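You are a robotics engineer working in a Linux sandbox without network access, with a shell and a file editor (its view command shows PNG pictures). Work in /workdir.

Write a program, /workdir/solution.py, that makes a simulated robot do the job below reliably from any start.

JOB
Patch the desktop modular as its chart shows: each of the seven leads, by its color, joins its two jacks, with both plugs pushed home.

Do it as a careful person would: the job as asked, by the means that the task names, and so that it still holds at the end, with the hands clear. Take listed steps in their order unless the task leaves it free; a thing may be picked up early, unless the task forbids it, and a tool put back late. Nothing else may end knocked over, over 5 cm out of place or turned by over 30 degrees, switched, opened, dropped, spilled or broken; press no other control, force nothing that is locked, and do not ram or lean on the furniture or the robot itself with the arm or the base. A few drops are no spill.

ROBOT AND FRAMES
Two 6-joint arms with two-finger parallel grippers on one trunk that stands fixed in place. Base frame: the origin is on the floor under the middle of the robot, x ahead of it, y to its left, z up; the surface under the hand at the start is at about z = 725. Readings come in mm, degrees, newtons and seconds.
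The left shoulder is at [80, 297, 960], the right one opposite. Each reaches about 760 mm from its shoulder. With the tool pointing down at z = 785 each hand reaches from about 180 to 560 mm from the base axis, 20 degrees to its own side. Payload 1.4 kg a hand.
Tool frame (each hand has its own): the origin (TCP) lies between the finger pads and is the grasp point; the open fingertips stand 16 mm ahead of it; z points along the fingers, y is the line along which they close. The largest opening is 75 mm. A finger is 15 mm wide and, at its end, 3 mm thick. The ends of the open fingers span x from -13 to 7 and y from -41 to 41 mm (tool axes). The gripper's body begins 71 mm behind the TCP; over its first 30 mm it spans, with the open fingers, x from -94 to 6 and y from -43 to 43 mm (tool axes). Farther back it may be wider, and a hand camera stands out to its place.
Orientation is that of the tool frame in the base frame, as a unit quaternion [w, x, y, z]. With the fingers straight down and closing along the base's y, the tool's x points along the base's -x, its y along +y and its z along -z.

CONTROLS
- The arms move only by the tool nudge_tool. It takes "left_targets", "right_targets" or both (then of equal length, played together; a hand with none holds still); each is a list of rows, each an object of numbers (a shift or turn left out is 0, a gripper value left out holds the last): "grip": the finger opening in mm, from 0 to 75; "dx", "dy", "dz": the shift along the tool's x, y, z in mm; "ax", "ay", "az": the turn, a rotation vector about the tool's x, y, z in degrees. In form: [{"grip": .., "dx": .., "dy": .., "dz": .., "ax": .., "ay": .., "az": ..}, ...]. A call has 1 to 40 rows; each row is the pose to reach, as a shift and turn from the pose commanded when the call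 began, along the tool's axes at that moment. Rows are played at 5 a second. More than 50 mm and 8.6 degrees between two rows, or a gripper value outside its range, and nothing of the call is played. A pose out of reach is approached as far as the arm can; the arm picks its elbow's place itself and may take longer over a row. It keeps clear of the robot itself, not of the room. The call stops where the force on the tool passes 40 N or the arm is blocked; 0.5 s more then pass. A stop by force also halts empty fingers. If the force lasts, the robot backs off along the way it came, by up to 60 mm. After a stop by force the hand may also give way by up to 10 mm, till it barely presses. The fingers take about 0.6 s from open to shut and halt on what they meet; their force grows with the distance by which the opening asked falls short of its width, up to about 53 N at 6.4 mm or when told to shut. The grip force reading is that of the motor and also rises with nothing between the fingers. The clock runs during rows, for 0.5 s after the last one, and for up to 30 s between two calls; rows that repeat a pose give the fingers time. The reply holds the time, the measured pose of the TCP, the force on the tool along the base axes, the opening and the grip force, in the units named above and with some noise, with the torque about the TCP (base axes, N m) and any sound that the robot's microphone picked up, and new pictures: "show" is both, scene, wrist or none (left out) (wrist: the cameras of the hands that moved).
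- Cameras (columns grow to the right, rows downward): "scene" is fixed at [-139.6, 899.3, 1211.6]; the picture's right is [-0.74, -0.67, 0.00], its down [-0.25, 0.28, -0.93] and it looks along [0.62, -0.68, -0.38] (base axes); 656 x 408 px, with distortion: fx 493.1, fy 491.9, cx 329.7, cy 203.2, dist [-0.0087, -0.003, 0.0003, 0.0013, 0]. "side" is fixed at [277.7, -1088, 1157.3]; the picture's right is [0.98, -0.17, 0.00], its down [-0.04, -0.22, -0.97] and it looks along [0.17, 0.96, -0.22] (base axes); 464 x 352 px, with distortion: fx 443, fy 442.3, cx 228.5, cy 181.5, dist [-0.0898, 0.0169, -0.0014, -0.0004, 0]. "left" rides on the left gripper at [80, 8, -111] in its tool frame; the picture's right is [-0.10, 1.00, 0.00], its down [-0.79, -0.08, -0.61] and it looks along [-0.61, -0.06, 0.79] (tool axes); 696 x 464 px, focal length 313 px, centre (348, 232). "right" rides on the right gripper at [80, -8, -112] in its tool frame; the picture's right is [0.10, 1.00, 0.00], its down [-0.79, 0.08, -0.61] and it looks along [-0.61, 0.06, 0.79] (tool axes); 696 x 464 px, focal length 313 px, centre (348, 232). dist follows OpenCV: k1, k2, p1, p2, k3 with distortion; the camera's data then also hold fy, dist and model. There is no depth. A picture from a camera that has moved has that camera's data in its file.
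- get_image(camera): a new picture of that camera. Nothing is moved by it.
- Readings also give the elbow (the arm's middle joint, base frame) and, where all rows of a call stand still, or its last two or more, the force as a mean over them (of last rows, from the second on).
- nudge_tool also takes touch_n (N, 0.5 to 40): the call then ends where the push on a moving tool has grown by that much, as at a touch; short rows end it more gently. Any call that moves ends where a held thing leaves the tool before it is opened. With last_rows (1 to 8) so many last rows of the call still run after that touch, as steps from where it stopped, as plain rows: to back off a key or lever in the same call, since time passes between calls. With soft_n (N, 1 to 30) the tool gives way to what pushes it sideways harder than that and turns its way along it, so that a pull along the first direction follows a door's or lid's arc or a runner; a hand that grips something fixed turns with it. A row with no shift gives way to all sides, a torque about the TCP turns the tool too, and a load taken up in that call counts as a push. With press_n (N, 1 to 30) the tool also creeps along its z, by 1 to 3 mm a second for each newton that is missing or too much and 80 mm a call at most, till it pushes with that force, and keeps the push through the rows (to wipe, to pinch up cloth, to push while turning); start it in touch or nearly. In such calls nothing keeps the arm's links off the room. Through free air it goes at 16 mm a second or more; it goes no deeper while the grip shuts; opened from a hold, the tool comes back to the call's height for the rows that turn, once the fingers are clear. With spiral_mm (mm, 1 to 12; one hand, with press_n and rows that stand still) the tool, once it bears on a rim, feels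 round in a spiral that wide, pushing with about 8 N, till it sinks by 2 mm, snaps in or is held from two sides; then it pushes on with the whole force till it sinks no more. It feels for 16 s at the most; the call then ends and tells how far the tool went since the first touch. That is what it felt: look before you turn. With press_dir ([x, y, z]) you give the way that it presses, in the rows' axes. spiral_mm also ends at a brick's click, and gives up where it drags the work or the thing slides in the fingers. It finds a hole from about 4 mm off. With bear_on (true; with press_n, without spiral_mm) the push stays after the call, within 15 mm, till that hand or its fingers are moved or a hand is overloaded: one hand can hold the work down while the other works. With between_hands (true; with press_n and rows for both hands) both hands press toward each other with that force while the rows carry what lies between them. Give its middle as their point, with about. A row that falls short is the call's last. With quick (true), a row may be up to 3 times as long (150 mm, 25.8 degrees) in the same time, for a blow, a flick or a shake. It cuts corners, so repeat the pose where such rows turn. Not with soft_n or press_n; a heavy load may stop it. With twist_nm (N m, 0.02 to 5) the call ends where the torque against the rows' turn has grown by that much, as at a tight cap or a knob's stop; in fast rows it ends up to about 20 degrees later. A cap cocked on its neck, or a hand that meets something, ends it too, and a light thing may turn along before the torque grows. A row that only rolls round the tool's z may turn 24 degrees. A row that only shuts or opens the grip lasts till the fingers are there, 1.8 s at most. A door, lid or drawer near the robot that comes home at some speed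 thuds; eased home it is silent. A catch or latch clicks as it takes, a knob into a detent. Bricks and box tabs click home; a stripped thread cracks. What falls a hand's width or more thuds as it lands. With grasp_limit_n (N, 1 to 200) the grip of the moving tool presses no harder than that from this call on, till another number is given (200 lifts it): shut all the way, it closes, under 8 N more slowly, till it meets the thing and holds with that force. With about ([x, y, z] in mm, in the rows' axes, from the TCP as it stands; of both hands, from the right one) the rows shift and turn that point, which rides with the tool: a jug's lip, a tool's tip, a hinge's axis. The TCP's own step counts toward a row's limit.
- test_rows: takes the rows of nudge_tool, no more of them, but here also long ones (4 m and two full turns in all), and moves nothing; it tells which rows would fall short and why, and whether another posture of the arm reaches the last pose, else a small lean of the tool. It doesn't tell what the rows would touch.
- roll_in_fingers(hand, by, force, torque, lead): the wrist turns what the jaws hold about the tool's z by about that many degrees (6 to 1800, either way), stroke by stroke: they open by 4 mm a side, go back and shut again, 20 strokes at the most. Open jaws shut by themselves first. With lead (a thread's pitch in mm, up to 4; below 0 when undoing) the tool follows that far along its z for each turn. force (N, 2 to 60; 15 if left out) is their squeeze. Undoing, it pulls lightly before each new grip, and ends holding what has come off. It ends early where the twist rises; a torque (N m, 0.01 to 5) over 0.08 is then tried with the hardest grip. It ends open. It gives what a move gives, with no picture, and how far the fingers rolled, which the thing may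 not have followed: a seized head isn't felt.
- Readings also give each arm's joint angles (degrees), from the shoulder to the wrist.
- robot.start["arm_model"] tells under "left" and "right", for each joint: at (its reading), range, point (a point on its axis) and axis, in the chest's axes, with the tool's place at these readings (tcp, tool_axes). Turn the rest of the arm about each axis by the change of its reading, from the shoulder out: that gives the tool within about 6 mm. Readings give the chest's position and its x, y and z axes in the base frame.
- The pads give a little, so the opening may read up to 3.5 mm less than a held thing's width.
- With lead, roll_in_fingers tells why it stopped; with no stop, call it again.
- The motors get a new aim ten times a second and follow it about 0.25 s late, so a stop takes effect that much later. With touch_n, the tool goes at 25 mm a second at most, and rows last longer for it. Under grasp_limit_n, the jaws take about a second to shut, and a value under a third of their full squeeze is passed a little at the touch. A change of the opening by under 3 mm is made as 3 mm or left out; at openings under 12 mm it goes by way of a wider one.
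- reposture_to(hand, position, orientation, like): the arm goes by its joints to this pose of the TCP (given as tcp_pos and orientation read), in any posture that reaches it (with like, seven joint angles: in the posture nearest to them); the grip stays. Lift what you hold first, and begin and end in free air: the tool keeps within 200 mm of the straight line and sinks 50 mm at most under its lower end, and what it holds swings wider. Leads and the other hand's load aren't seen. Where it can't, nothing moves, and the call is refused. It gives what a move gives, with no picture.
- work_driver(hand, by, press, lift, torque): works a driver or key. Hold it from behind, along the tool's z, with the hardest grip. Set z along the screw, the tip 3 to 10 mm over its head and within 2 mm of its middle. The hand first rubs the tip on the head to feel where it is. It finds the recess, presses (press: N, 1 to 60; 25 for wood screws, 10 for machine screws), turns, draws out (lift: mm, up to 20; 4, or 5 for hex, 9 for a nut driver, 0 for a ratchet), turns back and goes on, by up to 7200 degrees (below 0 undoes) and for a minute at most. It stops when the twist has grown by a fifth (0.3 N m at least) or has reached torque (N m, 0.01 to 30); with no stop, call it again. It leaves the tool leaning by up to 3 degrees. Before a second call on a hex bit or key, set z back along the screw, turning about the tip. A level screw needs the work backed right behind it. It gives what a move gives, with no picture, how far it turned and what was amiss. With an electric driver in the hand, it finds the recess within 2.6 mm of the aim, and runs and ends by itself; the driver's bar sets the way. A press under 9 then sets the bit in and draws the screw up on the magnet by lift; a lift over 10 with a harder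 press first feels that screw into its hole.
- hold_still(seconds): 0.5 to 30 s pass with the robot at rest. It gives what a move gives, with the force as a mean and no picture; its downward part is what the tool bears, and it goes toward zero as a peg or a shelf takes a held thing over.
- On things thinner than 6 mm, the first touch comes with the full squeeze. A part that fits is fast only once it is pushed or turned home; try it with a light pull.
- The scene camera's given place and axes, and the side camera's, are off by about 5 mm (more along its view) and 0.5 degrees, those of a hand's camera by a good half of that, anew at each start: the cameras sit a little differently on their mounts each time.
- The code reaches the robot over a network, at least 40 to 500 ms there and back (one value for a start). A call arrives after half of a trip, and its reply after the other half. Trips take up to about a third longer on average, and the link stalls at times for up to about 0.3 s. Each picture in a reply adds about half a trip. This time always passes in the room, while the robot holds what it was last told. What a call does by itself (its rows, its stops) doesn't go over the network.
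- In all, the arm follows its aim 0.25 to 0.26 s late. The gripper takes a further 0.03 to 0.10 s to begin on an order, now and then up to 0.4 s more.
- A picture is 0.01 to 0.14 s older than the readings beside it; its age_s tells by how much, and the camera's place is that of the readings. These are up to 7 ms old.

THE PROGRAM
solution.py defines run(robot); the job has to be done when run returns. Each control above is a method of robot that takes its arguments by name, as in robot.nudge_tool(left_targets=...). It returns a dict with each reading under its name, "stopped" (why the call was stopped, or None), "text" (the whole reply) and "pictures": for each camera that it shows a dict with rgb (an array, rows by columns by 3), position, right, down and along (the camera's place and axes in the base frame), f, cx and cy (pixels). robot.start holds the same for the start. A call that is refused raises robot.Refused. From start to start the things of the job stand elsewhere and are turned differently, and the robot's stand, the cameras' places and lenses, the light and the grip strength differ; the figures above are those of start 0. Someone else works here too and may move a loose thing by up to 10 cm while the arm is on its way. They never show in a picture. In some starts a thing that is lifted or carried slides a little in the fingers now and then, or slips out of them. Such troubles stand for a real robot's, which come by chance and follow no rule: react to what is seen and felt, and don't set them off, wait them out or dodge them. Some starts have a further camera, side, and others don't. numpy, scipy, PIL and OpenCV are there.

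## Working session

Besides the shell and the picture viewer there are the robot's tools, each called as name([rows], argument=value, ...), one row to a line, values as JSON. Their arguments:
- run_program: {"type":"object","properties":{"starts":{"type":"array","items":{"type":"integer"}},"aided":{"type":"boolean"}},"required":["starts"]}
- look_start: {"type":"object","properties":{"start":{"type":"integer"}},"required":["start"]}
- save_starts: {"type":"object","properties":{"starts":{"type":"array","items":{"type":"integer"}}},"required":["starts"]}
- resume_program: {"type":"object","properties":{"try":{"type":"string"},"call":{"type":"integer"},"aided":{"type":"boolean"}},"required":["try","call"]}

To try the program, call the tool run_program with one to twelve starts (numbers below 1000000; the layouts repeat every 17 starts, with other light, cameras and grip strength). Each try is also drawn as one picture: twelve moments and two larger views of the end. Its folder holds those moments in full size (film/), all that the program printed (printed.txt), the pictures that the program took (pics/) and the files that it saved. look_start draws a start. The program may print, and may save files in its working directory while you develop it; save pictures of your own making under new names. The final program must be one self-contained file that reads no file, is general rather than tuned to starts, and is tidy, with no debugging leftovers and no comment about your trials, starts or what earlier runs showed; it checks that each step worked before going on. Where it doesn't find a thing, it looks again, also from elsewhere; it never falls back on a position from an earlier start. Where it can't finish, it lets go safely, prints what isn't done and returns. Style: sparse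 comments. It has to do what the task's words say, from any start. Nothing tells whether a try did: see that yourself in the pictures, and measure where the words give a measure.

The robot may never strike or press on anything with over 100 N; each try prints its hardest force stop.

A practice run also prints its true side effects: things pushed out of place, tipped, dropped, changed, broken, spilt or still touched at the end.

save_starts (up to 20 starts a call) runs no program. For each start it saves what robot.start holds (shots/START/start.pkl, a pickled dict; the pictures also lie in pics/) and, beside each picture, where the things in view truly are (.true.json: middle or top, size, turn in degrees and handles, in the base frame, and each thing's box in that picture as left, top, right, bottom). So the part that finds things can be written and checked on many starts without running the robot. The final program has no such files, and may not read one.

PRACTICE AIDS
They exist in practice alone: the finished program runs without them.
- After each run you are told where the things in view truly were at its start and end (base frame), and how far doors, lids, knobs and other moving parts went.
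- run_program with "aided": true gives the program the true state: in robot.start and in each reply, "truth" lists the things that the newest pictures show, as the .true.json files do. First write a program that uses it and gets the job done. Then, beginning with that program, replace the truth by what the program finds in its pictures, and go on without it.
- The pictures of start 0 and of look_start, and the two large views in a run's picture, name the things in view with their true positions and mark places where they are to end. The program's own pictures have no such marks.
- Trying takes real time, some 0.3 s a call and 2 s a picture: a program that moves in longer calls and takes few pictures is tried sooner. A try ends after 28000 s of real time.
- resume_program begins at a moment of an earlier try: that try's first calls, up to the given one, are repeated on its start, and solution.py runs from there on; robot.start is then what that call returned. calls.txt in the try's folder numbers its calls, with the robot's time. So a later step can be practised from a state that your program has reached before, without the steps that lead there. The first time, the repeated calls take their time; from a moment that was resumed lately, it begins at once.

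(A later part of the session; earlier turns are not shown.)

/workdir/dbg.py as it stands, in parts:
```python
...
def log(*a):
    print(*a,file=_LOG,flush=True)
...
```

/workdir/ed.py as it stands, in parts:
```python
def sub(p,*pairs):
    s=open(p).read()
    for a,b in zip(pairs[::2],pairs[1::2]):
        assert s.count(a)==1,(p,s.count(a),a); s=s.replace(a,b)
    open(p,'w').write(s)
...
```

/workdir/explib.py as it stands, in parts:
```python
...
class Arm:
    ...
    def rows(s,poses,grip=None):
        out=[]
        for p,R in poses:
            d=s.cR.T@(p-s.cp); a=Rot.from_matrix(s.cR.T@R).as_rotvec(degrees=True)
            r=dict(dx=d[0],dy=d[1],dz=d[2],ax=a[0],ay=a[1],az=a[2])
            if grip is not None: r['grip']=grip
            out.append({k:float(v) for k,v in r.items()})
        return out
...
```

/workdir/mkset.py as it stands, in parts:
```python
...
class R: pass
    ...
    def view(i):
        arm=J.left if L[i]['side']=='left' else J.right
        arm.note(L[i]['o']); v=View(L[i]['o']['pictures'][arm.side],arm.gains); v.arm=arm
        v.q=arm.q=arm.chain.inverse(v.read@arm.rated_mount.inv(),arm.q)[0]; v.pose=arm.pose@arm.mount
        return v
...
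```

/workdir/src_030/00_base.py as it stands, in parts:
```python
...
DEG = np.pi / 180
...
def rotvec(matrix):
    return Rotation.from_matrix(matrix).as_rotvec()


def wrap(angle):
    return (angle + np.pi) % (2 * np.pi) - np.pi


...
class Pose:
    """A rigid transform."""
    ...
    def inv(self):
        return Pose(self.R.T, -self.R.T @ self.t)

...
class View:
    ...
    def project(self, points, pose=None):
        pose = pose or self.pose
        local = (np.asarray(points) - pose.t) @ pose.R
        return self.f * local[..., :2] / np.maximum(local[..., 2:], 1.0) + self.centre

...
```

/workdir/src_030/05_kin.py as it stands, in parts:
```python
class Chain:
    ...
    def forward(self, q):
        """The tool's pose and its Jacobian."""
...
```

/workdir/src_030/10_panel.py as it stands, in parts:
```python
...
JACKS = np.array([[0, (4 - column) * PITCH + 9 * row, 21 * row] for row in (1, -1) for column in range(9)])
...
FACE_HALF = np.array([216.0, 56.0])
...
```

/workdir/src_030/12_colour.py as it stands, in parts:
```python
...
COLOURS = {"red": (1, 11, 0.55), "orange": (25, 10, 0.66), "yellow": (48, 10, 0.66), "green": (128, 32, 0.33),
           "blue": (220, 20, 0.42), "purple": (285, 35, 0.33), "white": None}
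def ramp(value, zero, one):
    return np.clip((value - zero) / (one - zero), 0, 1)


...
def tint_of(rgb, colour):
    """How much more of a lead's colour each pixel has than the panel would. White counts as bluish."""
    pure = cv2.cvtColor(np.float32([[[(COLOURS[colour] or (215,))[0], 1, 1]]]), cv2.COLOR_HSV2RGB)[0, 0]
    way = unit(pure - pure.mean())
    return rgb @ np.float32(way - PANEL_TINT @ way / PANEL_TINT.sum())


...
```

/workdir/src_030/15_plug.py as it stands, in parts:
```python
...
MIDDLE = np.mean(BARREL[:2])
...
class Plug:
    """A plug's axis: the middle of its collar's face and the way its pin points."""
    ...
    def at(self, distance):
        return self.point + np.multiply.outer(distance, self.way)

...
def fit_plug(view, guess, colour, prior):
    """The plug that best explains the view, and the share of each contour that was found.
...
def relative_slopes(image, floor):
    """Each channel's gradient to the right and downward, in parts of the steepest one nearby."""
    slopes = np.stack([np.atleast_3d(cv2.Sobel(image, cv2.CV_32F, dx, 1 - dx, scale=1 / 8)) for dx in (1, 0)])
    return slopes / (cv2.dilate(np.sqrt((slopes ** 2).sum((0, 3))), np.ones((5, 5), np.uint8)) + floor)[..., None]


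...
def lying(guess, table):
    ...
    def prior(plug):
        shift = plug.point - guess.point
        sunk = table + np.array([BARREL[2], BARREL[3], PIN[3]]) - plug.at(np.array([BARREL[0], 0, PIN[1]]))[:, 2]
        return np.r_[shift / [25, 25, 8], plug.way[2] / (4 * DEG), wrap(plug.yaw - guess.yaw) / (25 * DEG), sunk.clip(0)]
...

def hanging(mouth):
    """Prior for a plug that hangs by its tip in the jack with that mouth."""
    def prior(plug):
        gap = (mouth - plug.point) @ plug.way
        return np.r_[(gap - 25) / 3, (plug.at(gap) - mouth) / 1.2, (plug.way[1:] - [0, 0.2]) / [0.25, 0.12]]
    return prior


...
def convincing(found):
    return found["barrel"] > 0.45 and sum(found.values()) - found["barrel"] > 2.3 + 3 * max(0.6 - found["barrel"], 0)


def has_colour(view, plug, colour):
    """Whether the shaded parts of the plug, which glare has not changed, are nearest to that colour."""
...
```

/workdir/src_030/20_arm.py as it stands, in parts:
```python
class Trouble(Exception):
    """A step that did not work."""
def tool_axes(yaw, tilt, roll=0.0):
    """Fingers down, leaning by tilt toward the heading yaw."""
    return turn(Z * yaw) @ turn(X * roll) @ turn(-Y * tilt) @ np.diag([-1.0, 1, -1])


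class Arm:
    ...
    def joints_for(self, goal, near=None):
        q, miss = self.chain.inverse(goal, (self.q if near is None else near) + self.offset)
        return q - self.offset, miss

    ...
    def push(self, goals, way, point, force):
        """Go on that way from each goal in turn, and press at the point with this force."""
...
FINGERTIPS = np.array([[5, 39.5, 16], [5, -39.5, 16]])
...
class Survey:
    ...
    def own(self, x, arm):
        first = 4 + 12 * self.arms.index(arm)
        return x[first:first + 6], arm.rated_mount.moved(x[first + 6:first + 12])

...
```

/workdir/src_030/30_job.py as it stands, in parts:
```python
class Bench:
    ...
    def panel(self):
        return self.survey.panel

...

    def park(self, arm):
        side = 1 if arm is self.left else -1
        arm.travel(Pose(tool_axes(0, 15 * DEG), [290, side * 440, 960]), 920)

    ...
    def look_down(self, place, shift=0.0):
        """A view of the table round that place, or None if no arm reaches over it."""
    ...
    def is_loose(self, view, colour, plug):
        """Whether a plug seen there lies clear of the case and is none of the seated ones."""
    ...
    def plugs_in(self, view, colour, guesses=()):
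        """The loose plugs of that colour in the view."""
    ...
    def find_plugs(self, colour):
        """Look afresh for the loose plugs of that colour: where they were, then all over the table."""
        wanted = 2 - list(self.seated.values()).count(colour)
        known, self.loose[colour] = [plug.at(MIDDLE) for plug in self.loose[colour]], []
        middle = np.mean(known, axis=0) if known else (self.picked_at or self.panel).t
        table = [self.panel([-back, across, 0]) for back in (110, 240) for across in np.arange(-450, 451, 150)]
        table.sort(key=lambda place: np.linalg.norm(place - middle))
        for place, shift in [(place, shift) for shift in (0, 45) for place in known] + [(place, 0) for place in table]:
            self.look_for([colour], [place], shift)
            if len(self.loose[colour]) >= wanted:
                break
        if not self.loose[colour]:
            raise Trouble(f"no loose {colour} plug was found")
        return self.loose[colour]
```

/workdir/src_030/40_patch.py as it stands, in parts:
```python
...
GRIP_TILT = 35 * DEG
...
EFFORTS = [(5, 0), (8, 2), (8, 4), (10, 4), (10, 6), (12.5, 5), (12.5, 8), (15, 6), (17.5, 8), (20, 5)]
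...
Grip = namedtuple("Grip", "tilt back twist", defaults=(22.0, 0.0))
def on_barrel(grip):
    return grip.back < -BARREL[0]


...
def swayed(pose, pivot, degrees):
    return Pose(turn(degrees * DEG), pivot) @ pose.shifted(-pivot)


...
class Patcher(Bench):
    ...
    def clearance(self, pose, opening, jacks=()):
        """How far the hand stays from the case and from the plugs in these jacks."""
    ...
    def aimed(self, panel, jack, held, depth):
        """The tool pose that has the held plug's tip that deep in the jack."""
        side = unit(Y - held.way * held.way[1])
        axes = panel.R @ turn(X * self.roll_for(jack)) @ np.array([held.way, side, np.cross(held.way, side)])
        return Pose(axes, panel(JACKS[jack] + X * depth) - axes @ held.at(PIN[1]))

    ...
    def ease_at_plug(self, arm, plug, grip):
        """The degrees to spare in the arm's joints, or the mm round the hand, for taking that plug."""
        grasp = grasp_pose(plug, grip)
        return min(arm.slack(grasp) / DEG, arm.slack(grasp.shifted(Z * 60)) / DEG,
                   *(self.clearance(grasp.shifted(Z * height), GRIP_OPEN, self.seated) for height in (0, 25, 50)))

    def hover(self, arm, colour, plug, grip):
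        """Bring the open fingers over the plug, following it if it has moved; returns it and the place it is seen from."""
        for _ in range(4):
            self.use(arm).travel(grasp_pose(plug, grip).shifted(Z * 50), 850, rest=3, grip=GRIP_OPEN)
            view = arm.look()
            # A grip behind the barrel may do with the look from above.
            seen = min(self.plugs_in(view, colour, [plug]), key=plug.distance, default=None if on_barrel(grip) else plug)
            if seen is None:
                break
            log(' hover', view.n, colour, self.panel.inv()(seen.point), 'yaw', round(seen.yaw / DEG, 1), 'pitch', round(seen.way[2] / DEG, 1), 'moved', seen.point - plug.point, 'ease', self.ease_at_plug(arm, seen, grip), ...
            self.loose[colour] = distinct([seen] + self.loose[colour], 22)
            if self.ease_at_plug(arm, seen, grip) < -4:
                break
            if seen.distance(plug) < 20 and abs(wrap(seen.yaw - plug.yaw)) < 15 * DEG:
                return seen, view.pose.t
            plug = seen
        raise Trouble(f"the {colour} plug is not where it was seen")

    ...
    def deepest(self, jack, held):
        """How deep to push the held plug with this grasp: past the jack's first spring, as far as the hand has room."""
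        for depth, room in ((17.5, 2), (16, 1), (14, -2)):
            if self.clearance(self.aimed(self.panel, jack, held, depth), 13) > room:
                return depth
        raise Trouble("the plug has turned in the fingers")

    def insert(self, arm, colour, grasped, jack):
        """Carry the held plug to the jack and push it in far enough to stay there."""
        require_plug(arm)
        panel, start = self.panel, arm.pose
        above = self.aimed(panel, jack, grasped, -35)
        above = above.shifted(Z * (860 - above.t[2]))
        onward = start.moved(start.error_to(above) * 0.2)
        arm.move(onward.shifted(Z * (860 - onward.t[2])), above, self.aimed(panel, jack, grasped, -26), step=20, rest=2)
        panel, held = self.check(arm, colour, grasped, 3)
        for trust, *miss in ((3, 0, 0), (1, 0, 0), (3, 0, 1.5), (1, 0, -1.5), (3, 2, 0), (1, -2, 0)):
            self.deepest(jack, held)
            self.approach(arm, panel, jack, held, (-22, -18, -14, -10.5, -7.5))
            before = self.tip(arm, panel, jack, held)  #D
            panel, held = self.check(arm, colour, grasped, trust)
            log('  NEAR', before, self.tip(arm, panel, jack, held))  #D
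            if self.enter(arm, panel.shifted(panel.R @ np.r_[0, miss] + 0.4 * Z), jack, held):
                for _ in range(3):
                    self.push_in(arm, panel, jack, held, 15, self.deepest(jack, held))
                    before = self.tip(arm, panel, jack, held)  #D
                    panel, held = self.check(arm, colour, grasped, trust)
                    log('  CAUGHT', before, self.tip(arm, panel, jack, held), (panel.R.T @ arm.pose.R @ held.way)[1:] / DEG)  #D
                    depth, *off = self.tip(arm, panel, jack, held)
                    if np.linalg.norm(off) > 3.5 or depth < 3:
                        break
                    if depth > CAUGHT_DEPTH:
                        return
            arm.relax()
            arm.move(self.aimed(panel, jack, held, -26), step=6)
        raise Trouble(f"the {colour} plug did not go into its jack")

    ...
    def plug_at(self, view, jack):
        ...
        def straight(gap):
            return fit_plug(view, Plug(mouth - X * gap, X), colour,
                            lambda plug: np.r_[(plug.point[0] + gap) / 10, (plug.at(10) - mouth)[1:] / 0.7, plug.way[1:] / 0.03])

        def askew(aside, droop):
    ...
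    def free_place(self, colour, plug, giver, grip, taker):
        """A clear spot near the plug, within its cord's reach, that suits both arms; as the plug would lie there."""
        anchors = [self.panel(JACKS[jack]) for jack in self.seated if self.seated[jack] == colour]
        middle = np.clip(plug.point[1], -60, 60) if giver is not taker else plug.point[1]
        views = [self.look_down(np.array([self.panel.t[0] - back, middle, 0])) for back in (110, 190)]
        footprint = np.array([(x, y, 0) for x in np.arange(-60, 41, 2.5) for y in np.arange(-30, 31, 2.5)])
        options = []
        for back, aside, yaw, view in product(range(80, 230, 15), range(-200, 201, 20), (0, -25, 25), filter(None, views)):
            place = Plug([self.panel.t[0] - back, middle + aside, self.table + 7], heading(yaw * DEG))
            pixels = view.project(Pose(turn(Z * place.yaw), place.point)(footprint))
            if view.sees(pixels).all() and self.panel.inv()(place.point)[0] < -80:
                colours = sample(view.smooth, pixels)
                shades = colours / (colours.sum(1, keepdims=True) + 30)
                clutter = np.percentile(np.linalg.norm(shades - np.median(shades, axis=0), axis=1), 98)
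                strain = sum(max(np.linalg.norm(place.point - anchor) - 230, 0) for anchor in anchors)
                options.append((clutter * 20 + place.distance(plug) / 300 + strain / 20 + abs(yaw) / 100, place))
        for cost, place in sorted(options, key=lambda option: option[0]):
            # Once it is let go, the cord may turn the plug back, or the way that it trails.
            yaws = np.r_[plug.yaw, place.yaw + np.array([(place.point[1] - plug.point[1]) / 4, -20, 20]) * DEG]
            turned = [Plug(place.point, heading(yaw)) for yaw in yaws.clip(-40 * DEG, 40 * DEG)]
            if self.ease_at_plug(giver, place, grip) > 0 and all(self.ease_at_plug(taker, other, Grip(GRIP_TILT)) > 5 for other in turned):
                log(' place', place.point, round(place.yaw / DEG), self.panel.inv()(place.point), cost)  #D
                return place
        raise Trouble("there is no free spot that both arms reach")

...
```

```bash
cd /workdir; python3 - <<'E'
from ed import *
sub('src/40_patch.py','''        """How deep to push the held plug with this grasp: past the jack's first spring, as far as the hand has room."""
        for depth, room in ((17.5, 2), (16, 1), (14, -2)):
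            if self.clearance(self.aimed(self.panel, jack, held, depth), 13) > room:
                return depth
        raise Trouble("the plug has turned in the fingers")
''','''        """How deep to push the held plug: past the jack's first spring, as far as the hand has room, else zero."""
        for depth, room in ((17.5, 2), (16, 1), (14, -2)):
            if self.clearance(self.aimed(self.panel, jack, held, depth), 13) > room:
                return depth
        return 0
''','''            self.deepest(jack, held)
            self.approach''','''            if not self.deepest(jack, held):
                raise Trouble("the plug has turned in the fingers")
            self.approach''','for cost, place in sorted(options','for _, place in sorted(options',
", self.panel.inv()(place.point), cost)  #D",", self.panel.inv()(place.point), _)  #D")
E
sed -i 's/self\.print\b/self.panel_print/g' src/30_job.py; ./mk.sh; awk 'length>120 {print FILENAME": "FNR": "$0}' src/*.py | grep -v "#D$"; cat e15.py
```

```text
src/12_colour.py: 25:     return ramp(off, tolerance + 3, tolerance - 3) * ramp(saturation + 0.08 * glare, least - 0.07, least + 0.07) * ramp(value, 25, 50)
src/12_colour.py: 37:     return {name: np.abs(wrap((hue - shade[0]) * DEG)) / ((shade[1] + 16) * DEG) for name, shade in COLOURS.items() if shade}
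src/14_chart.py: 45:             return {name: sorted(int(jack) for slot, jack in zip(slots, jacks) if names[slot] == name) for name in COLOURS}
src/15_plug.py: 8: # Arcs that show on a plug seen from behind: place, radius, angles from the eye's side, and whether its colour ends there.
src/15_plug.py: 62:             angle = np.arccos(np.clip((radius + slope * ((eye - self.at(along)) @ self.way)) / np.linalg.norm(toward), -1, 1))
src/15_plug.py: 125:             change = np.linalg.lstsq(np.vstack([slopes * trust[:, None], pulls]), -np.r_[miss * trust, pull], rcond=None)[0]
src/15_plug.py: 139:     shading, tinting = relative_slopes(np.log(view.smooth + 15), 0.04), relative_slopes(tint_of(view.smooth, colour), 1.5)
src/15_plug.py: 140:     pitches, slides, lifts = grid = np.meshgrid(np.arange(-24, 18.1, 0.75), np.arange(-12, 10.1, 2), np.arange(-7, 5.1, 0.25), indexing="ij")
src/15_plug.py: 170:         return np.r_[shift / [25, 25, 8], plug.way[2] / (4 * DEG), wrap(plug.yaw - guess.yaw) / (25 * DEG), sunk.clip(0)]
src/15_plug.py: 186:     points = plug.at(reach + MIDDLE)[:, None] + np.multiply.outer(np.outer(0.3 * reach - 5, np.linspace(-1, 1, 31)), side)
src/20_arm.py: 49:         """How far the joints stay from their limits at the goal, and the elbow above that bend; below zero if out of reach."""
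src/20_arm.py: 88:             targets = [dict(zip(("dx", "dy", "dz", "ax", "ay", "az"), np.r_[step.t, rotvec(step.R) / DEG].tolist())) for step in steps]
src/20_arm.py: 115:                 path.append(self.joints_for(Pose(self.chain.forward(q + self.offset)[0].R, place + part * (goal.t - place)), q)[0])
src/20_arm.py: 216:         rows += [(view.project(FINGERTIPS, self.own(x, view.arm)[1]) - pixels).ravel() / 0.6 for view, pixels in self.tips]
src/30_job.py: 33:         return self.panel @ Pose(tool_axes(yaw * DEG, tilt * DEG, roll * DEG), [-back, across, height - self.panel.t[2]])
src/30_job.py: 133:         seated = [self.panel(JACKS[jack] - X * out) for jack in self.seated if self.seated[jack] == colour for out in (15, 28)]
src/30_job.py: 145:                 if convincing(found) and cord > -0.15 and self.is_loose(view, colour, plug) and has_colour(view, plug, colour):
src/40_patch.py: 60:         room = np.max([-points[:, 0], np.abs(points[:, 1]) - FACE_HALF[0] - 10, points[:, 2] - FACE_HALF[1]], axis=0).min()
src/40_patch.py: 103:         """Bring the open fingers over the plug, following it if it has moved; returns it and the place it is seen from."""
src/40_patch.py: 108:             seen = min(self.plugs_in(view, colour, [plug]), key=plug.distance, default=None if on_barrel(grip) else plug)
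src/40_patch.py: 250:             went = arm.push([swayed(goal, mouth, panel.R @ sway) for sway in sways], ahead, mouth, force * (ahead - 0.05 * Z))
src/40_patch.py: 255:             if not went or arm.snaps > snaps or reached - 0.2 * force > enough or effort == len(EFFORTS) or EFFORTS[effort][0] > most:
src/40_patch.py: 313:                             lambda plug: np.r_[(plug.point[0] + gap) / 10, (plug.at(10) - mouth)[1:] / 0.7, plug.way[1:] / 0.03])
src/40_patch.py: 336:         for back, aside, height, yaw, tilt in ((65, 0, 870, 0, 22), (75, 45, 875, -15, 30), (75, -45, 875, 15, 30), (80, 0, 870, 0, 32)):
src/40_patch.py: 392:         for back, aside, yaw, view in product(range(80, 230, 15), range(-200, 201, 20), (0, -25, 25), filter(None, views)):
src/40_patch.py: 405:             if self.ease_at_plug(giver, place, grip) > 0 and all(self.ease_at_plug(taker, other, Grip(GRIP_TILT)) > 5 for other in turned):
src/40_patch.py: 440:         spans = {jack: max(np.linalg.norm(self.panel(JACKS[jack])[:2] - other.point[:2]) for other in plugs) for jack in jacks}
src/40_patch.py: 493:             hinders = any(empty(jack) and jack + 9 in others for jack in jacks[colour] for other, others in jacks.items() if other != colour)
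src/40_patch.py: 496:             return hinders, self.setbacks[colour] // 4, colour not in self.seated.values(), not frees, min(places, default=500)
src/40_patch.py: 548:                 print(f"not done: no {colour} plug is home in jack {jack % 9 + 1} of the {'upper' if jack < 9 else 'lower'} row")
import sys
_RNG=np.random.default_rng(START)
_WHEN=set(_RNG.choice(np.arange(1,16),3,replace=False).tolist())
COUNT=[0]; ARMED=[False]
_ins=Patcher.insert
def insert(self,arm,colour,grasped,jack):
    COUNT[0]+=1
    ARMED[0]=COUNT[0] in _WHEN
    return _ins(self,arm,colour,grasped,jack)
Patcher.insert=insert
_follow=Arm.follow
def follow(self,aims,grip=None):
    if ARMED[0] and len(aims)>4:
        ARMED[0]=False
        k=int(_RNG.integers(1,len(aims)))
        _follow(self,aims[:k],grip)
        log('FORCED DROP',k,len(aims),self.pose.t)
        self.set_grip(24); self.set_grip(0)
        return _follow(self,aims[k:],grip)
    return _follow(self,aims,grip)
Arm.follow=follow
_pick=Patcher.pick
def pick(self,arm,colour,plug,grip):
    if START%2==0 and sys._getframe(1).f_code.co_name=='relay' and grip.back<50 and self.setbacks[colour]<4:
        log('FORCED FAIL',grip.back); raise Trouble('forced')
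    return _pick(self,arm,colour,plug,grip)
Patcher.pick=pick
def run(robot):
    J=Patcher(robot)
    try:
        try: J.work()
        except Trouble as t: log('GAVE UP',t)
        J.finish()
        print(len(J.seated),len(J.home),dict(J.setbacks))
    except Exception: log(traceback.format_exc()); print('crash')
```

```bash
cd /workdir; python3 - <<'E'
from ed import *
sub('src/12_colour.py','''    return ramp(off, tolerance + 3, tolerance - 3) * ramp(saturation + 0.08 * glare, least - 0.07, least + 0.07) * ramp(value, 25, 50)
''','''    vivid = ramp(saturation + 0.08 * glare, least - 0.07, least + 0.07)
    return ramp(off, tolerance + 3, tolerance - 3) * vivid * ramp(value, 25, 50)
''','''((shade[1] + 16) * DEG) for name, shade in COLOURS.items() if shade}''','''((shade[1] + 16) * DEG)
            for name, shade in COLOURS.items() if shade}''')
sub('src/14_chart.py','''if names[slot] == name) for name in COLOURS}''','''if names[slot] == name)
                    for name in COLOURS}''')
sub('src/15_plug.py','''# Arcs that show on a plug seen from behind: place, radius, angles from the eye's side, and whether its colour ends there.''',
'''# Arcs on a plug seen from behind: place, radius, angles from the eye's side, and whether its colour ends there.''',
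'''            angle = np.arccos(np.clip((radius + slope * ((eye - self.at(along)) @ self.way)) / np.linalg.norm(toward), -1, 1))
''','''            cosine = (radius + slope * ((eye - self.at(along)) @ self.way)) / np.linalg.norm(toward)
            angle = np.arccos(cosine.clip(-1, 1))
''','''            change = np.linalg.lstsq(np.vstack([slopes * trust[:, None], pulls]), -np.r_[miss * trust, pull], rcond=None)[0]
''','''            rows = np.vstack([slopes * trust[:, None], pulls])
            change = np.linalg.lstsq(rows, -np.r_[miss * trust, pull], rcond=None)[0]
''','''    shading, tinting = relative_slopes(np.log(view.smooth + 15), 0.04), relative_slopes(tint_of(view.smooth, colour), 1.5)
    pitches, slides, lifts = grid = np.meshgrid(np.arange(-24, 18.1, 0.75), np.arange(-12, 10.1, 2), np.arange(-7, 5.1, 0.25), indexing="ij")
''','''    shading = relative_slopes(np.log(view.smooth + 15), 0.04)
    tinting = relative_slopes(tint_of(view.smooth, colour), 1.5)
    pitches, slides, lifts = grid = np.mgrid[-24:18.1:0.75, -12:10.1:2, -7:5.1:0.25]
''','''        shift = plug.point - guess.point
''','''        shift, swing = plug.point - guess.point, wrap(plug.yaw - guess.yaw)
''','wrap(plug.yaw - guess.yaw) / (25 * DEG), sunk','swing / (25 * DEG), sunk',
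'''    points = plug.at(reach + MIDDLE)[:, None] + np.multiply.outer(np.outer(0.3 * reach - 5, np.linspace(-1, 1, 31)), side)
''','''    fan = np.outer(0.3 * reach - 5, np.linspace(-1, 1, 31))
    points = plug.at(reach + MIDDLE)[:, None] + np.multiply.outer(fan, side)
''')
sub('src/20_arm.py','''"""How far the joints stay from their limits at the goal, and the elbow above that bend; below zero if out of reach."""''',
'''"""How far the joints stay from their limits and the elbow above that bend; below zero if out of reach."""''',
'''            targets = [dict(zip(("dx", "dy", "dz", "ax", "ay", "az"), np.r_[step.t, rotvec(step.R) / DEG].tolist())) for step in steps]
''','''            targets = [dict(zip(("dx", "dy", "dz", "ax", "ay", "az"), np.r_[step.t, rotvec(step.R) / DEG].tolist()))
                       for step in steps]
''','''                path.append(self.joints_for(Pose(self.chain.forward(q + self.offset)[0].R, place + part * (goal.t - place)), q)[0])
''','''                axes = self.chain.forward(q + self.offset)[0].R
                path.append(self.joints_for(Pose(axes, place + part * (goal.t - place)), q)[0])
''','''        rows += [(view.project(FINGERTIPS, self.own(x, view.arm)[1]) - pixels).ravel() / 0.6 for view, pixels in self.tips]
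''','''        for view, pixels in self.tips:
            rows.append((view.project(FINGERTIPS, self.own(x, view.arm)[1]) - pixels).ravel() / 0.6)
''')
sub('src/30_job.py','''        return self.panel @ Pose(tool_axes(yaw * DEG, tilt * DEG, roll * DEG), [-back, across, height - self.panel.t[2]])
''','''        axes = tool_axes(yaw * DEG, tilt * DEG, roll * DEG)
        return self.panel @ Pose(axes, [-back, across, height - self.panel.t[2]])
''','''        seated = [self.panel(JACKS[jack] - X * out) for jack in self.seated if self.seated[jack] == colour for out in (15, 28)]
''','''        seated = [self.panel(JACKS[jack] - X * out) for jack in self.jacks_of(colour) for out in (15, 28)]
''','''                if convincing(found) and cord > -0.15 and self.is_loose(view, colour, plug) and has_colour(view, plug, colour):
''','''                likely = convincing(found) and cord > -0.15 and has_colour(view, plug, colour)
                if likely and self.is_loose(view, colour, plug):
''','''    def park(self, arm):''','''    def jacks_of(self, colour):
        return [jack for jack in self.seated if self.seated[jack] == colour]

    def park(self, arm):''','wanted = 2 - list(self.seated.values()).count(colour)','wanted = 2 - len(self.jacks_of(colour))')
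sub('src/40_patch.py','''        room = np.max([-points[:, 0], np.abs(points[:, 1]) - FACE_HALF[0] - 10, points[:, 2] - FACE_HALF[1]], axis=0).min()
''','''        x, y, z = points.T
        room = np.max([-x, np.abs(y) - FACE_HALF[0] - 10, z - FACE_HALF[1]], axis=0).min()
''','''"""Bring the open fingers over the plug, following it if it has moved; returns it and the place it is seen from."""''',
'''"""Bring the open fingers over the plug, following it if it has moved; returns it and the camera's place."""''',
'''            # A grip behind the barrel may do with the look from above.
            seen = min(self.plugs_in(view, colour, [plug]), key=plug.distance, default=None if on_barrel(grip) else plug)
''','''            # A grip behind the barrel may do with the look from above.
            unseen = None if on_barrel(grip) else plug
            seen = min(self.plugs_in(view, colour, [plug]), key=plug.distance, default=unseen)
''','''            went = arm.push([swayed(goal, mouth, panel.R @ sway) for sway in sways], ahead, mouth, force * (ahead - 0.05 * Z))
''','''            goals = [swayed(goal, mouth, panel.R @ sway) for sway in sways]
            went = arm.push(goals, ahead, mouth, force * (ahead - 0.05 * Z))
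''','''            if not went or arm.snaps > snaps or reached - 0.2 * force > enough or effort == len(EFFORTS) or EFFORTS[effort][0] > most:
''','''            spent = effort == len(EFFORTS) or EFFORTS[effort][0] > most
            if spent or not went or arm.snaps > snaps or reached - 0.2 * force > enough:
''','''            return fit_plug(view, Plug(mouth - X * gap, X), colour,
                            lambda plug: np.r_[(plug.point[0] + gap) / 10, (plug.at(10) - mouth)[1:] / 0.7, plug.way[1:] / 0.03])
''','''            return fit_plug(view, Plug(mouth - X * gap, X), colour, standing(mouth, gap))
''','''        for back, aside, height, yaw, tilt in ((65, 0, 870, 0, 22), (75, 45, 875, -15, 30), (75, -45, 875, 15, 30), (80, 0, 870, 0, 32)):
''','''        for back, aside, height, yaw, tilt in ((65, 0, 870, 0, 22), (75, 45, 875, -15, 30),
                                               (75, -45, 875, 15, 30), (80, 0, 870, 0, 32)):
''','''        for back, aside, yaw, view in product(range(80, 230, 15), range(-200, 201, 20), (0, -25, 25), filter(None, views)):
''','''        for view, back, aside, yaw in product(filter(None, views), range(80, 230, 15), range(-200, 201, 20), (0, -25, 25)):
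'''.replace('product(filter(None, views), ','product(views, '),
'''        views = [self.look_down(np.array([self.panel.t[0] - back, middle, 0])) for back in (110, 190)]
''','''        views = filter(None, [self.look_down(np.array([self.panel.t[0] - back, middle, 0])) for back in (110, 190)])
''','''anchors = [self.panel(JACKS[jack]) for jack in self.seated if self.seated[jack] == colour]''','''anchors = self.panel(JACKS[self.jacks_of(colour)])''',
'''            if self.ease_at_plug(giver, place, grip) > 0 and all(self.ease_at_plug(taker, other, Grip(GRIP_TILT)) > 5 for other in turned):
''','''            if (self.ease_at_plug(giver, place, grip) > 0
                    and all(self.ease_at_plug(taker, other, Grip(GRIP_TILT)) > 5 for other in turned)):
''','''        spans = {jack: max(np.linalg.norm(self.panel(JACKS[jack])[:2] - other.point[:2]) for other in plugs) for jack in jacks}
''','''        spans = {jack: max(np.linalg.norm((self.panel(JACKS[jack]) - other.point)[:2]) for other in plugs)
                 for jack in jacks}
''','''for jack in jacks[colour] for other, others in jacks.items() if other != colour)''','''for jack in jacks[colour]
                          for other, others in jacks.items() if other != colour)''',
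'''            return hinders, self.setbacks[colour] // 4, colour not in self.seated.values(), not frees, min(places, default=500)
''','''            return hinders, self.setbacks[colour] // 4, not self.jacks_of(colour), not frees, min(places, default=500)
''','''                print(f"not done: no {colour} plug is home in jack {jack % 9 + 1} of the {'upper' if jack < 9 else 'lower'} row")''',
'''                row = "upper" if jack < 9 else "lower"
                print(f"not done: no {colour} plug is home in jack {jack % 9 + 1} of the {row} row")''')
sub('src/15_plug.py','''def hanging(mouth):''','''def standing(mouth, gap):
    """Prior for a plug that stands straight in the jack with that mouth, about so far short of home."""
    def prior(plug):
        return np.r_[(plug.point[0] + gap) / 10, (plug.at(10) - mouth)[1:] / 0.7, plug.way[1:] / 0.03]
    return prior


def hanging(mouth):''')
E
awk 'length>120 {print FILENAME": "FNR": "$0}' src/*.py | grep -v "#D$"; python3 t63.py; python3 - <<'E'
import numpy as np
a=np.mgrid[-24:18.1:0.75, -12:10.1:2, -7:5.1:0.25]; b=np.array(np.meshgrid(np.arange(-24, 18.1, 0.75), np.arange(-12, 10.1, 2), np.arange(-7, 5.1, 0.25), indexing="ij")); print(a.shape,b.shape,np.abs(a-b).max())
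E
./mk.sh e15.py
```

```text
 place [ 363.21 -140.    731.9 ] 0 [-136.63 -222.43  -48.  ] 0.4177301771545692
029_start243 [ 390.06 -232.26  744.4 ] 1.3838145732879639
 place [ 408.4  -180.    730.46] -25 [ -86.37 -261.99  -48.  ] 0.6528611787008873
029_start245 [ 421.49 -267.64  744.91] 3.156980037689209
 place [ 366.26 -140.    730.95] 0 [-125.51 -248.38  -48.  ] 0.4776808404810967
029_start247 [ 409.34 -236.12  743.26] 1.5598180294036865
 place [ 378.9  -140.    730.83] 0 [-160.8  -270.45  -48.  ] 0.37801371603350775
029_start249 [ 406.63 -223.11  737.54] 0.9866580963134766
 place [ 414.23 -120.    731.89] 0 [-149.34 -234.58  -48.  ] 0.2921900399604581
029_start257 [ 434.81 -172.6   749.03] 0.7456996440887451
(3, 57, 12, 49) (3, 57, 12, 49) 0.0
```

run_program(starts=[232,240,238,280,281,283])

```text
start 232: the program ran to its end; ended at 1616 s after 1076 calls; force stops 0; side effects: none; picture: runs/031_start232/film.png
truly, at the start (base frame, mm): red synth lead middle [282.0, 520.0, 740.0]; red synth plug middle [406.0, 538.0, 744.0], turned -90.0 degrees; red synth plug middle [406.0, 501.0, 744.0], turned -90.0 degrees; orange synth lead middle [281.0, 298.0, 740.0]; orange synth plug middle [405.0, 315.0, 744.0], turned -90.0 degrees; orange synth plug middle [405.0, 279.0, 744.0], turned -90.0 degrees; yellow synth lead middle [274.0, -243.0, 740.0]; yellow synth plug middle [398.0, -226.0, 744.0], turned -91.0 degrees; yellow synth plug middle [398.0, -263.0, 744.0], turned -91.0 degrees; green synth lead middle [281.0, 372.0, 740.0]; green synth plug middle [405.0, 389.0, 744.0], turned -90.0 degrees; green synth plug middle [405.0, 353.0, 744.0], turned -90.0 degrees; blue synth lead middle [282.0, 446.0, 740.0]; blue synth plug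 middle [406.0, 464.0, 744.0], turned -90.0 degrees; blue synth plug middle [406.0, 427.0, 744.0], turned -90.0 degrees; purple synth lead middle [276.0, -95.0, 740.0]
truly, at the end (base frame, mm): red synth lead middle [394.0, 274.0, 761.0]; red synth plug middle [504.0, 223.0, 759.0], turned -86.0 degrees; red synth plug middle [496.0, 336.0, 801.0], turned -86.0 degrees; orange synth lead middle [401.0, 192.0, 741.0]; orange synth plug middle [497.0, 318.0, 759.0], turned -86.0 degrees; orange synth plug middle [515.0, 79.0, 759.0], turned -86.0 degrees; yellow synth lead middle [398.0, 196.0, 771.0]; yellow synth plug middle [511.0, 127.0, 759.0], turned -86.0 degrees; yellow synth plug middle [500.0, 289.0, 801.0], turned -86.0 degrees; green synth lead middle [385.0, 206.0, 755.0]; green synth plug middle [503.0, 241.0, 801.0], turned -86.0 degrees; green synth plug middle [508.0, 175.0, 759.0], turned -86.0 degrees; blue synth lead middle [416.0, 113.0, 753.0]; blue synth plug middle [518.0, 31.0, 759.0], turned -86.0 degrees; blue synth plug middle [507.0, 193.0, 801.0], turned -86.0 degrees; purple synth lead middle [399.0, 38.0, 755.0]
14 14 {'purple': 1, 'white': 3, 'yellow': 0}

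start 240: the program ran to its end; ended at 1620 s after 996 calls; force stops 0; side effects: none; picture: runs/031_start240/film.png
truly, at the start (base frame, mm): red synth lead middle [328.0, 579.0, 740.0]; red synth plug middle [452.0, 592.0, 744.0], turned -93.0 degrees; red synth plug middle [450.0, 555.0, 744.0], turned -93.0 degrees; orange synth lead middle [317.0, 357.0, 740.0]; orange synth plug middle [442.0, 370.0, 744.0], turned -93.0 degrees; orange synth plug middle [440.0, 333.0, 744.0], turned -93.0 degrees; yellow synth lead middle [325.0, -188.0, 740.0]; yellow synth plug middle [448.0, -164.0, 744.0], turned -87.0 degrees; yellow synth plug middle [449.0, -201.0, 744.0], turned -87.0 degrees; green synth lead middle [320.0, 431.0, 740.0]; green synth plug middle [445.0, 444.0, 744.0], turned -93.0 degrees; green synth plug middle [443.0, 407.0, 744.0], turned -93.0 degrees; blue synth lead middle [324.0, 505.0, 740.0]; blue synth plug middle [449.0, 518.0, 744.0], turned -93.0 degrees; blue synth plug middle [447.0, 481.0, 744.0], turned -93.0 degrees; purple synth lead middle [318.0, -41.0, 740.0]
truly, at the end (base frame, mm): red synth lead middle [423.0, 268.0, 755.0]; red synth plug middle [534.0, 220.0, 759.0], turned -84.0 degrees; red synth plug middle [521.0, 334.0, 801.0], turned -84.0 degrees; orange synth lead middle [453.0, 189.0, 745.0]; orange synth plug middle [550.0, 77.0, 759.0], turned -84.0 degrees; orange synth plug middle [524.0, 316.0, 759.0], turned -83.0 degrees; yellow synth lead middle [430.0, 191.0, 770.0]; yellow synth plug middle [545.0, 125.0, 759.0], turned -84.0 degrees; yellow synth plug middle [527.0, 286.0, 801.0], turned -84.0 degrees; green synth lead middle [417.0, 199.0, 756.0]; green synth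 plug middle [533.0, 238.0, 801.0], turned -84.0 degrees; green synth plug middle [540.0, 173.0, 759.0], turned -84.0 degrees; blue synth lead middle [451.0, 108.0, 752.0]; blue synth plug middle [555.0, 30.0, 759.0], turned -84.0 degrees; blue synth plug middle [537.0, 190.0, 801.0], turned -83.0 degrees; purple synth lead middle [437.0, 36.0, 756.0]
14 14 {'green': 1, 'purple': 3}

start 238: the program ran to its end; ended at 1678 s after 1070 calls; force stops 0; side effects: none; picture: runs/031_start238/film.png
truly, at the start (base frame, mm): red synth lead middle [333.0, 568.0, 740.0]; red synth plug middle [457.0, 582.0, 744.0], turned -92.0 degrees; red synth plug middle [456.0, 545.0, 744.0], turned -92.0 degrees; orange synth lead middle [326.0, 346.0, 740.0]; orange synth plug middle [450.0, 360.0, 744.0], turned -92.0 degrees; orange synth plug middle [449.0, 324.0, 744.0], turned -92.0 degrees; yellow synth lead middle [338.0, -194.0, 740.0]; yellow synth plug middle [462.0, -176.0, 744.0], turned -90.0 degrees; yellow synth plug middle [462.0, -213.0, 744.0], turned -90.0 degrees; green synth lead middle [328.0, 420.0, 740.0]; green synth plug middle [452.0, 434.0, 744.0], turned -92.0 degrees; green synth plug middle [451.0, 397.0, 744.0], turned -92.0 degrees; blue synth lead middle [330.0, 493.0, 740.0]; blue synth plug middle [455.0, 508.0, 744.0], turned -92.0 degrees; blue synth plug middle [453.0, 471.0, 744.0], turned -92.0 degrees; purple synth lead middle [338.0, -46.0, 740.0]
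truly, at the end (base frame, mm): red synth lead middle [437.0, 324.0, 759.0]; red synth plug middle [547.0, 277.0, 759.0], turned -85.0 degrees; red synth plug middle [537.0, 391.0, 801.0], turned -85.0 degrees; orange synth lead middle [444.0, 243.0, 741.0]; orange synth plug middle [537.0, 373.0, 759.0], turned -84.0 degrees; orange synth plug middle [560.0, 134.0, 759.0], turned -85.0 degrees; yellow synth lead middle [443.0, 233.0, 779.0]; yellow synth plug middle [556.0, 182.0, 759.0], turned -85.0 degrees; yellow synth plug middle [540.0, 343.0, 801.0], turned -85.0 degrees; green synth lead middle [428.0, 262.0, 756.0]; green synth plug middle [546.0, 295.0, 801.0], turned -85.0 degrees; green synth plug middle [552.0, 229.0, 759.0], turned -85.0 degrees; blue synth lead middle [467.0, 164.0, 758.0]; blue synth plug middle [565.0, 86.0, 759.0], turned -85.0 degrees; blue synth plug middle [550.0, 247.0, 801.0], turned 96.0 degrees; purple synth lead middle [444.0, 89.0, 759.0]
14 14 {'green': 3, 'blue': 1, 'yellow': 0}

start 280: the program ran to its end; ended at 1813 s after 1118 calls; force stops 0; side effects: none; picture: runs/031_start280/film.png
truly, at the start (base frame, mm): red synth lead middle [337.0, 668.0, 740.0]; red synth plug middle [461.0, 680.0, 744.0], turned -93.0 degrees; red synth plug middle [459.0, 643.0, 744.0], turned -93.0 degrees; orange synth lead middle [325.0, 446.0, 740.0]; orange synth plug middle [450.0, 458.0, 744.0], turned -93.0 degrees; orange synth plug middle [448.0, 421.0, 744.0], turned -93.0 degrees; yellow synth lead middle [336.0, -81.0, 740.0]; yellow synth plug middle [459.0, -60.0, 744.0], turned -89.0 degrees; yellow synth plug middle [460.0, -97.0, 744.0], turned -89.0 degrees; green synth lead middle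 [329.0, 520.0, 740.0]; green synth plug middle [454.0, 532.0, 744.0], turned -93.0 degrees; green synth plug middle [452.0, 495.0, 744.0], turned -93.0 degrees; blue synth lead middle [333.0, 593.0, 740.0]; blue synth plug middle [457.0, 606.0, 744.0], turned -93.0 degrees; blue synth plug middle [455.0, 569.0, 744.0], turned -93.0 degrees; purple synth lead middle [333.0, 67.0, 740.0]
truly, at the end (base frame, mm): red synth lead middle [431.0, 384.0, 755.0]; red synth plug middle [535.0, 320.0, 759.0], turned -91.0 degrees; red synth plug middle [537.0, 434.0, 801.0], turned -91.0 degrees; orange synth lead middle [448.0, 299.0, 746.0]; orange synth plug middle [532.0, 176.0, 759.0], turned -92.0 degrees; orange synth plug middle [536.0, 416.0, 759.0], turned -91.0 degrees; yellow synth lead middle [429.0, 309.0, 772.0]; yellow synth plug middle [533.0, 224.0, 759.0], turned -91.0 degrees; yellow synth plug middle [536.0, 386.0, 801.0], turned -91.0 degrees; green synth lead middle [418.0, 302.0, 760.0]; green synth plug middle [535.0, 338.0, 801.0], turned -92.0 degrees; green synth plug middle [534.0, 272.0, 759.0], turned -91.0 degrees; blue synth lead middle [438.0, 219.0, 752.0]; blue synth plug middle [531.0, 128.0, 759.0], turned -92.0 degrees; blue synth plug middle [534.0, 290.0, 801.0], turned -91.0 degrees; purple synth lead middle [412.0, 147.0, 756.0]
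14 14 {'green': 5, 'white': 1}

start 281: the program ran to its end; ended at 1525 s after 982 calls; force stops 0; side effects: none; picture: runs/031_start281/film.png
truly, at the start (base frame, mm): red synth lead middle [285.0, 529.0, 740.0]; red synth plug middle [408.0, 550.0, 744.0], turned -89.0 degrees; red synth plug middle [409.0, 513.0, 744.0], turned -89.0 degrees; orange synth lead middle [288.0, 307.0, 740.0]; orange synth plug middle [412.0, 328.0, 744.0], turned -89.0 degrees; orange synth plug middle [413.0, 291.0, 744.0], turned -89.0 degrees; yellow synth lead middle [279.0, -253.0, 740.0]; yellow synth plug middle [403.0, -232.0, 744.0], turned -89.0 degrees; yellow synth plug middle [404.0, -269.0, 744.0], turned -89.0 degrees; green synth lead middle [287.0, 381.0, 740.0]; green synth plug middle [411.0, 402.0, 744.0], turned -89.0 degrees; green synth plug middle [411.0, 365.0, 744.0], turned -89.0 degrees; blue synth lead middle [286.0, 455.0, 740.0]; blue synth plug middle [409.0, 476.0, 744.0], turned -89.0 degrees; blue synth plug middle [410.0, 439.0, 744.0], turned -89.0 degrees; purple synth lead middle [276.0, -105.0, 740.0]
truly, at the end (base frame, mm): red synth lead middle [393.0, 261.0, 759.0]; red synth plug middle [496.0, 193.0, 759.0], turned -93.0 degrees; red synth plug middle [501.0, 306.0, 801.0], turned -92.0 degrees; orange synth lead middle [409.0, 174.0, 746.0]; orange synth plug middle [488.0, 49.0, 759.0], turned -93.0 degrees; orange synth plug middle [500.0, 288.0, 759.0], turned -92.0 degrees; yellow synth lead middle [388.0, 180.0, 770.0]; yellow synth plug middle [491.0, 97.0, 759.0], turned -93.0 degrees; yellow synth plug middle [499.0, 258.0, 801.0], turned -93.0 degrees; green synth lead middle [376.0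, 190.0, 755.0]; green synth plug middle [497.0, 210.0, 801.0], turned -93.0 degrees; green synth plug middle [493.0, 145.0, 759.0], turned -93.0 degrees; blue synth lead middle [396.0, 94.0, 752.0]; blue synth plug middle [487.0, 1.0, 759.0], turned -93.0 degrees; blue synth plug middle [493.0, 162.0, 801.0], turned -92.0 degrees; purple synth lead middle [369.0, 22.0, 756.0]
14 14 {'blue': 1, 'white': 3, 'yellow': 0}

start 283: the program ran to its end; ended at 1568 s after 988 calls; force stops 0; side effects: none; picture: runs/031_start283/film.png
truly, at the start (base frame, mm): red synth lead middle [282.0, 520.0, 740.0]; red synth plug middle [406.0, 538.0, 744.0], turned -90.0 degrees; red synth plug middle [406.0, 501.0, 744.0], turned -90.0 degrees; orange synth lead middle [281.0, 298.0, 740.0]; orange synth plug middle [405.0, 315.0, 744.0], turned -90.0 degrees; orange synth plug middle [405.0, 279.0, 744.0], turned -90.0 degrees; yellow synth lead middle [274.0, -243.0, 740.0]; yellow synth plug middle [398.0, -226.0, 744.0], turned -91.0 degrees; yellow synth plug middle [398.0, -263.0, 744.0], turned -91.0 degrees; green synth lead middle [281.0, 372.0, 740.0]; green synth plug middle [405.0, 389.0, 744.0], turned -90.0 degrees; green synth plug middle [405.0, 353.0, 744.0], turned -90.0 degrees; blue synth lead middle [282.0, 446.0, 740.0]; blue synth plug middle [406.0, 464.0, 744.0], turned -90.0 degrees; blue synth plug middle [406.0, 427.0, 744.0], turned -90.0 degrees; purple synth lead middle [276.0, -95.0, 740.0]
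truly, at the end (base frame, mm): red synth lead middle [393.0, 275.0, 760.0]; red synth plug middle [504.0, 223.0, 759.0], turned -86.0 degrees; red synth plug middle [495.0, 336.0, 801.0], turned -86.0 degrees; orange synth lead middle [401.0, 191.0, 741.0]; orange synth plug middle [497.0, 318.0, 759.0], turned -86.0 degrees; orange synth plug middle [515.0, 79.0, 759.0], turned -86.0 degrees; yellow synth lead middle [400.0, 198.0, 771.0]; yellow synth plug middle [511.0, 127.0, 759.0], turned -86.0 degrees; yellow synth plug middle [500.0, 289.0, 801.0], turned -86.0 degrees; green synth lead middle [385.0, 207.0, 755.0]; green synth plug middle [503.0, 241.0, 801.0], turned -86.0 degrees; green synth plug middle [507.0, 175.0, 759.0], turned -86.0 degrees; blue synth lead middle [417.0, 113.0, 753.0]; blue synth plug middle [518.0, 31.0, 759.0], turned -86.0 degrees; blue synth plug middle [506.0, 193.0, 801.0], turned -86.0 degrees; purple synth lead middle [399.0, 38.0, 756.0]
14 14 {'orange': 1, 'purple': 3, 'yellow': 0}
```

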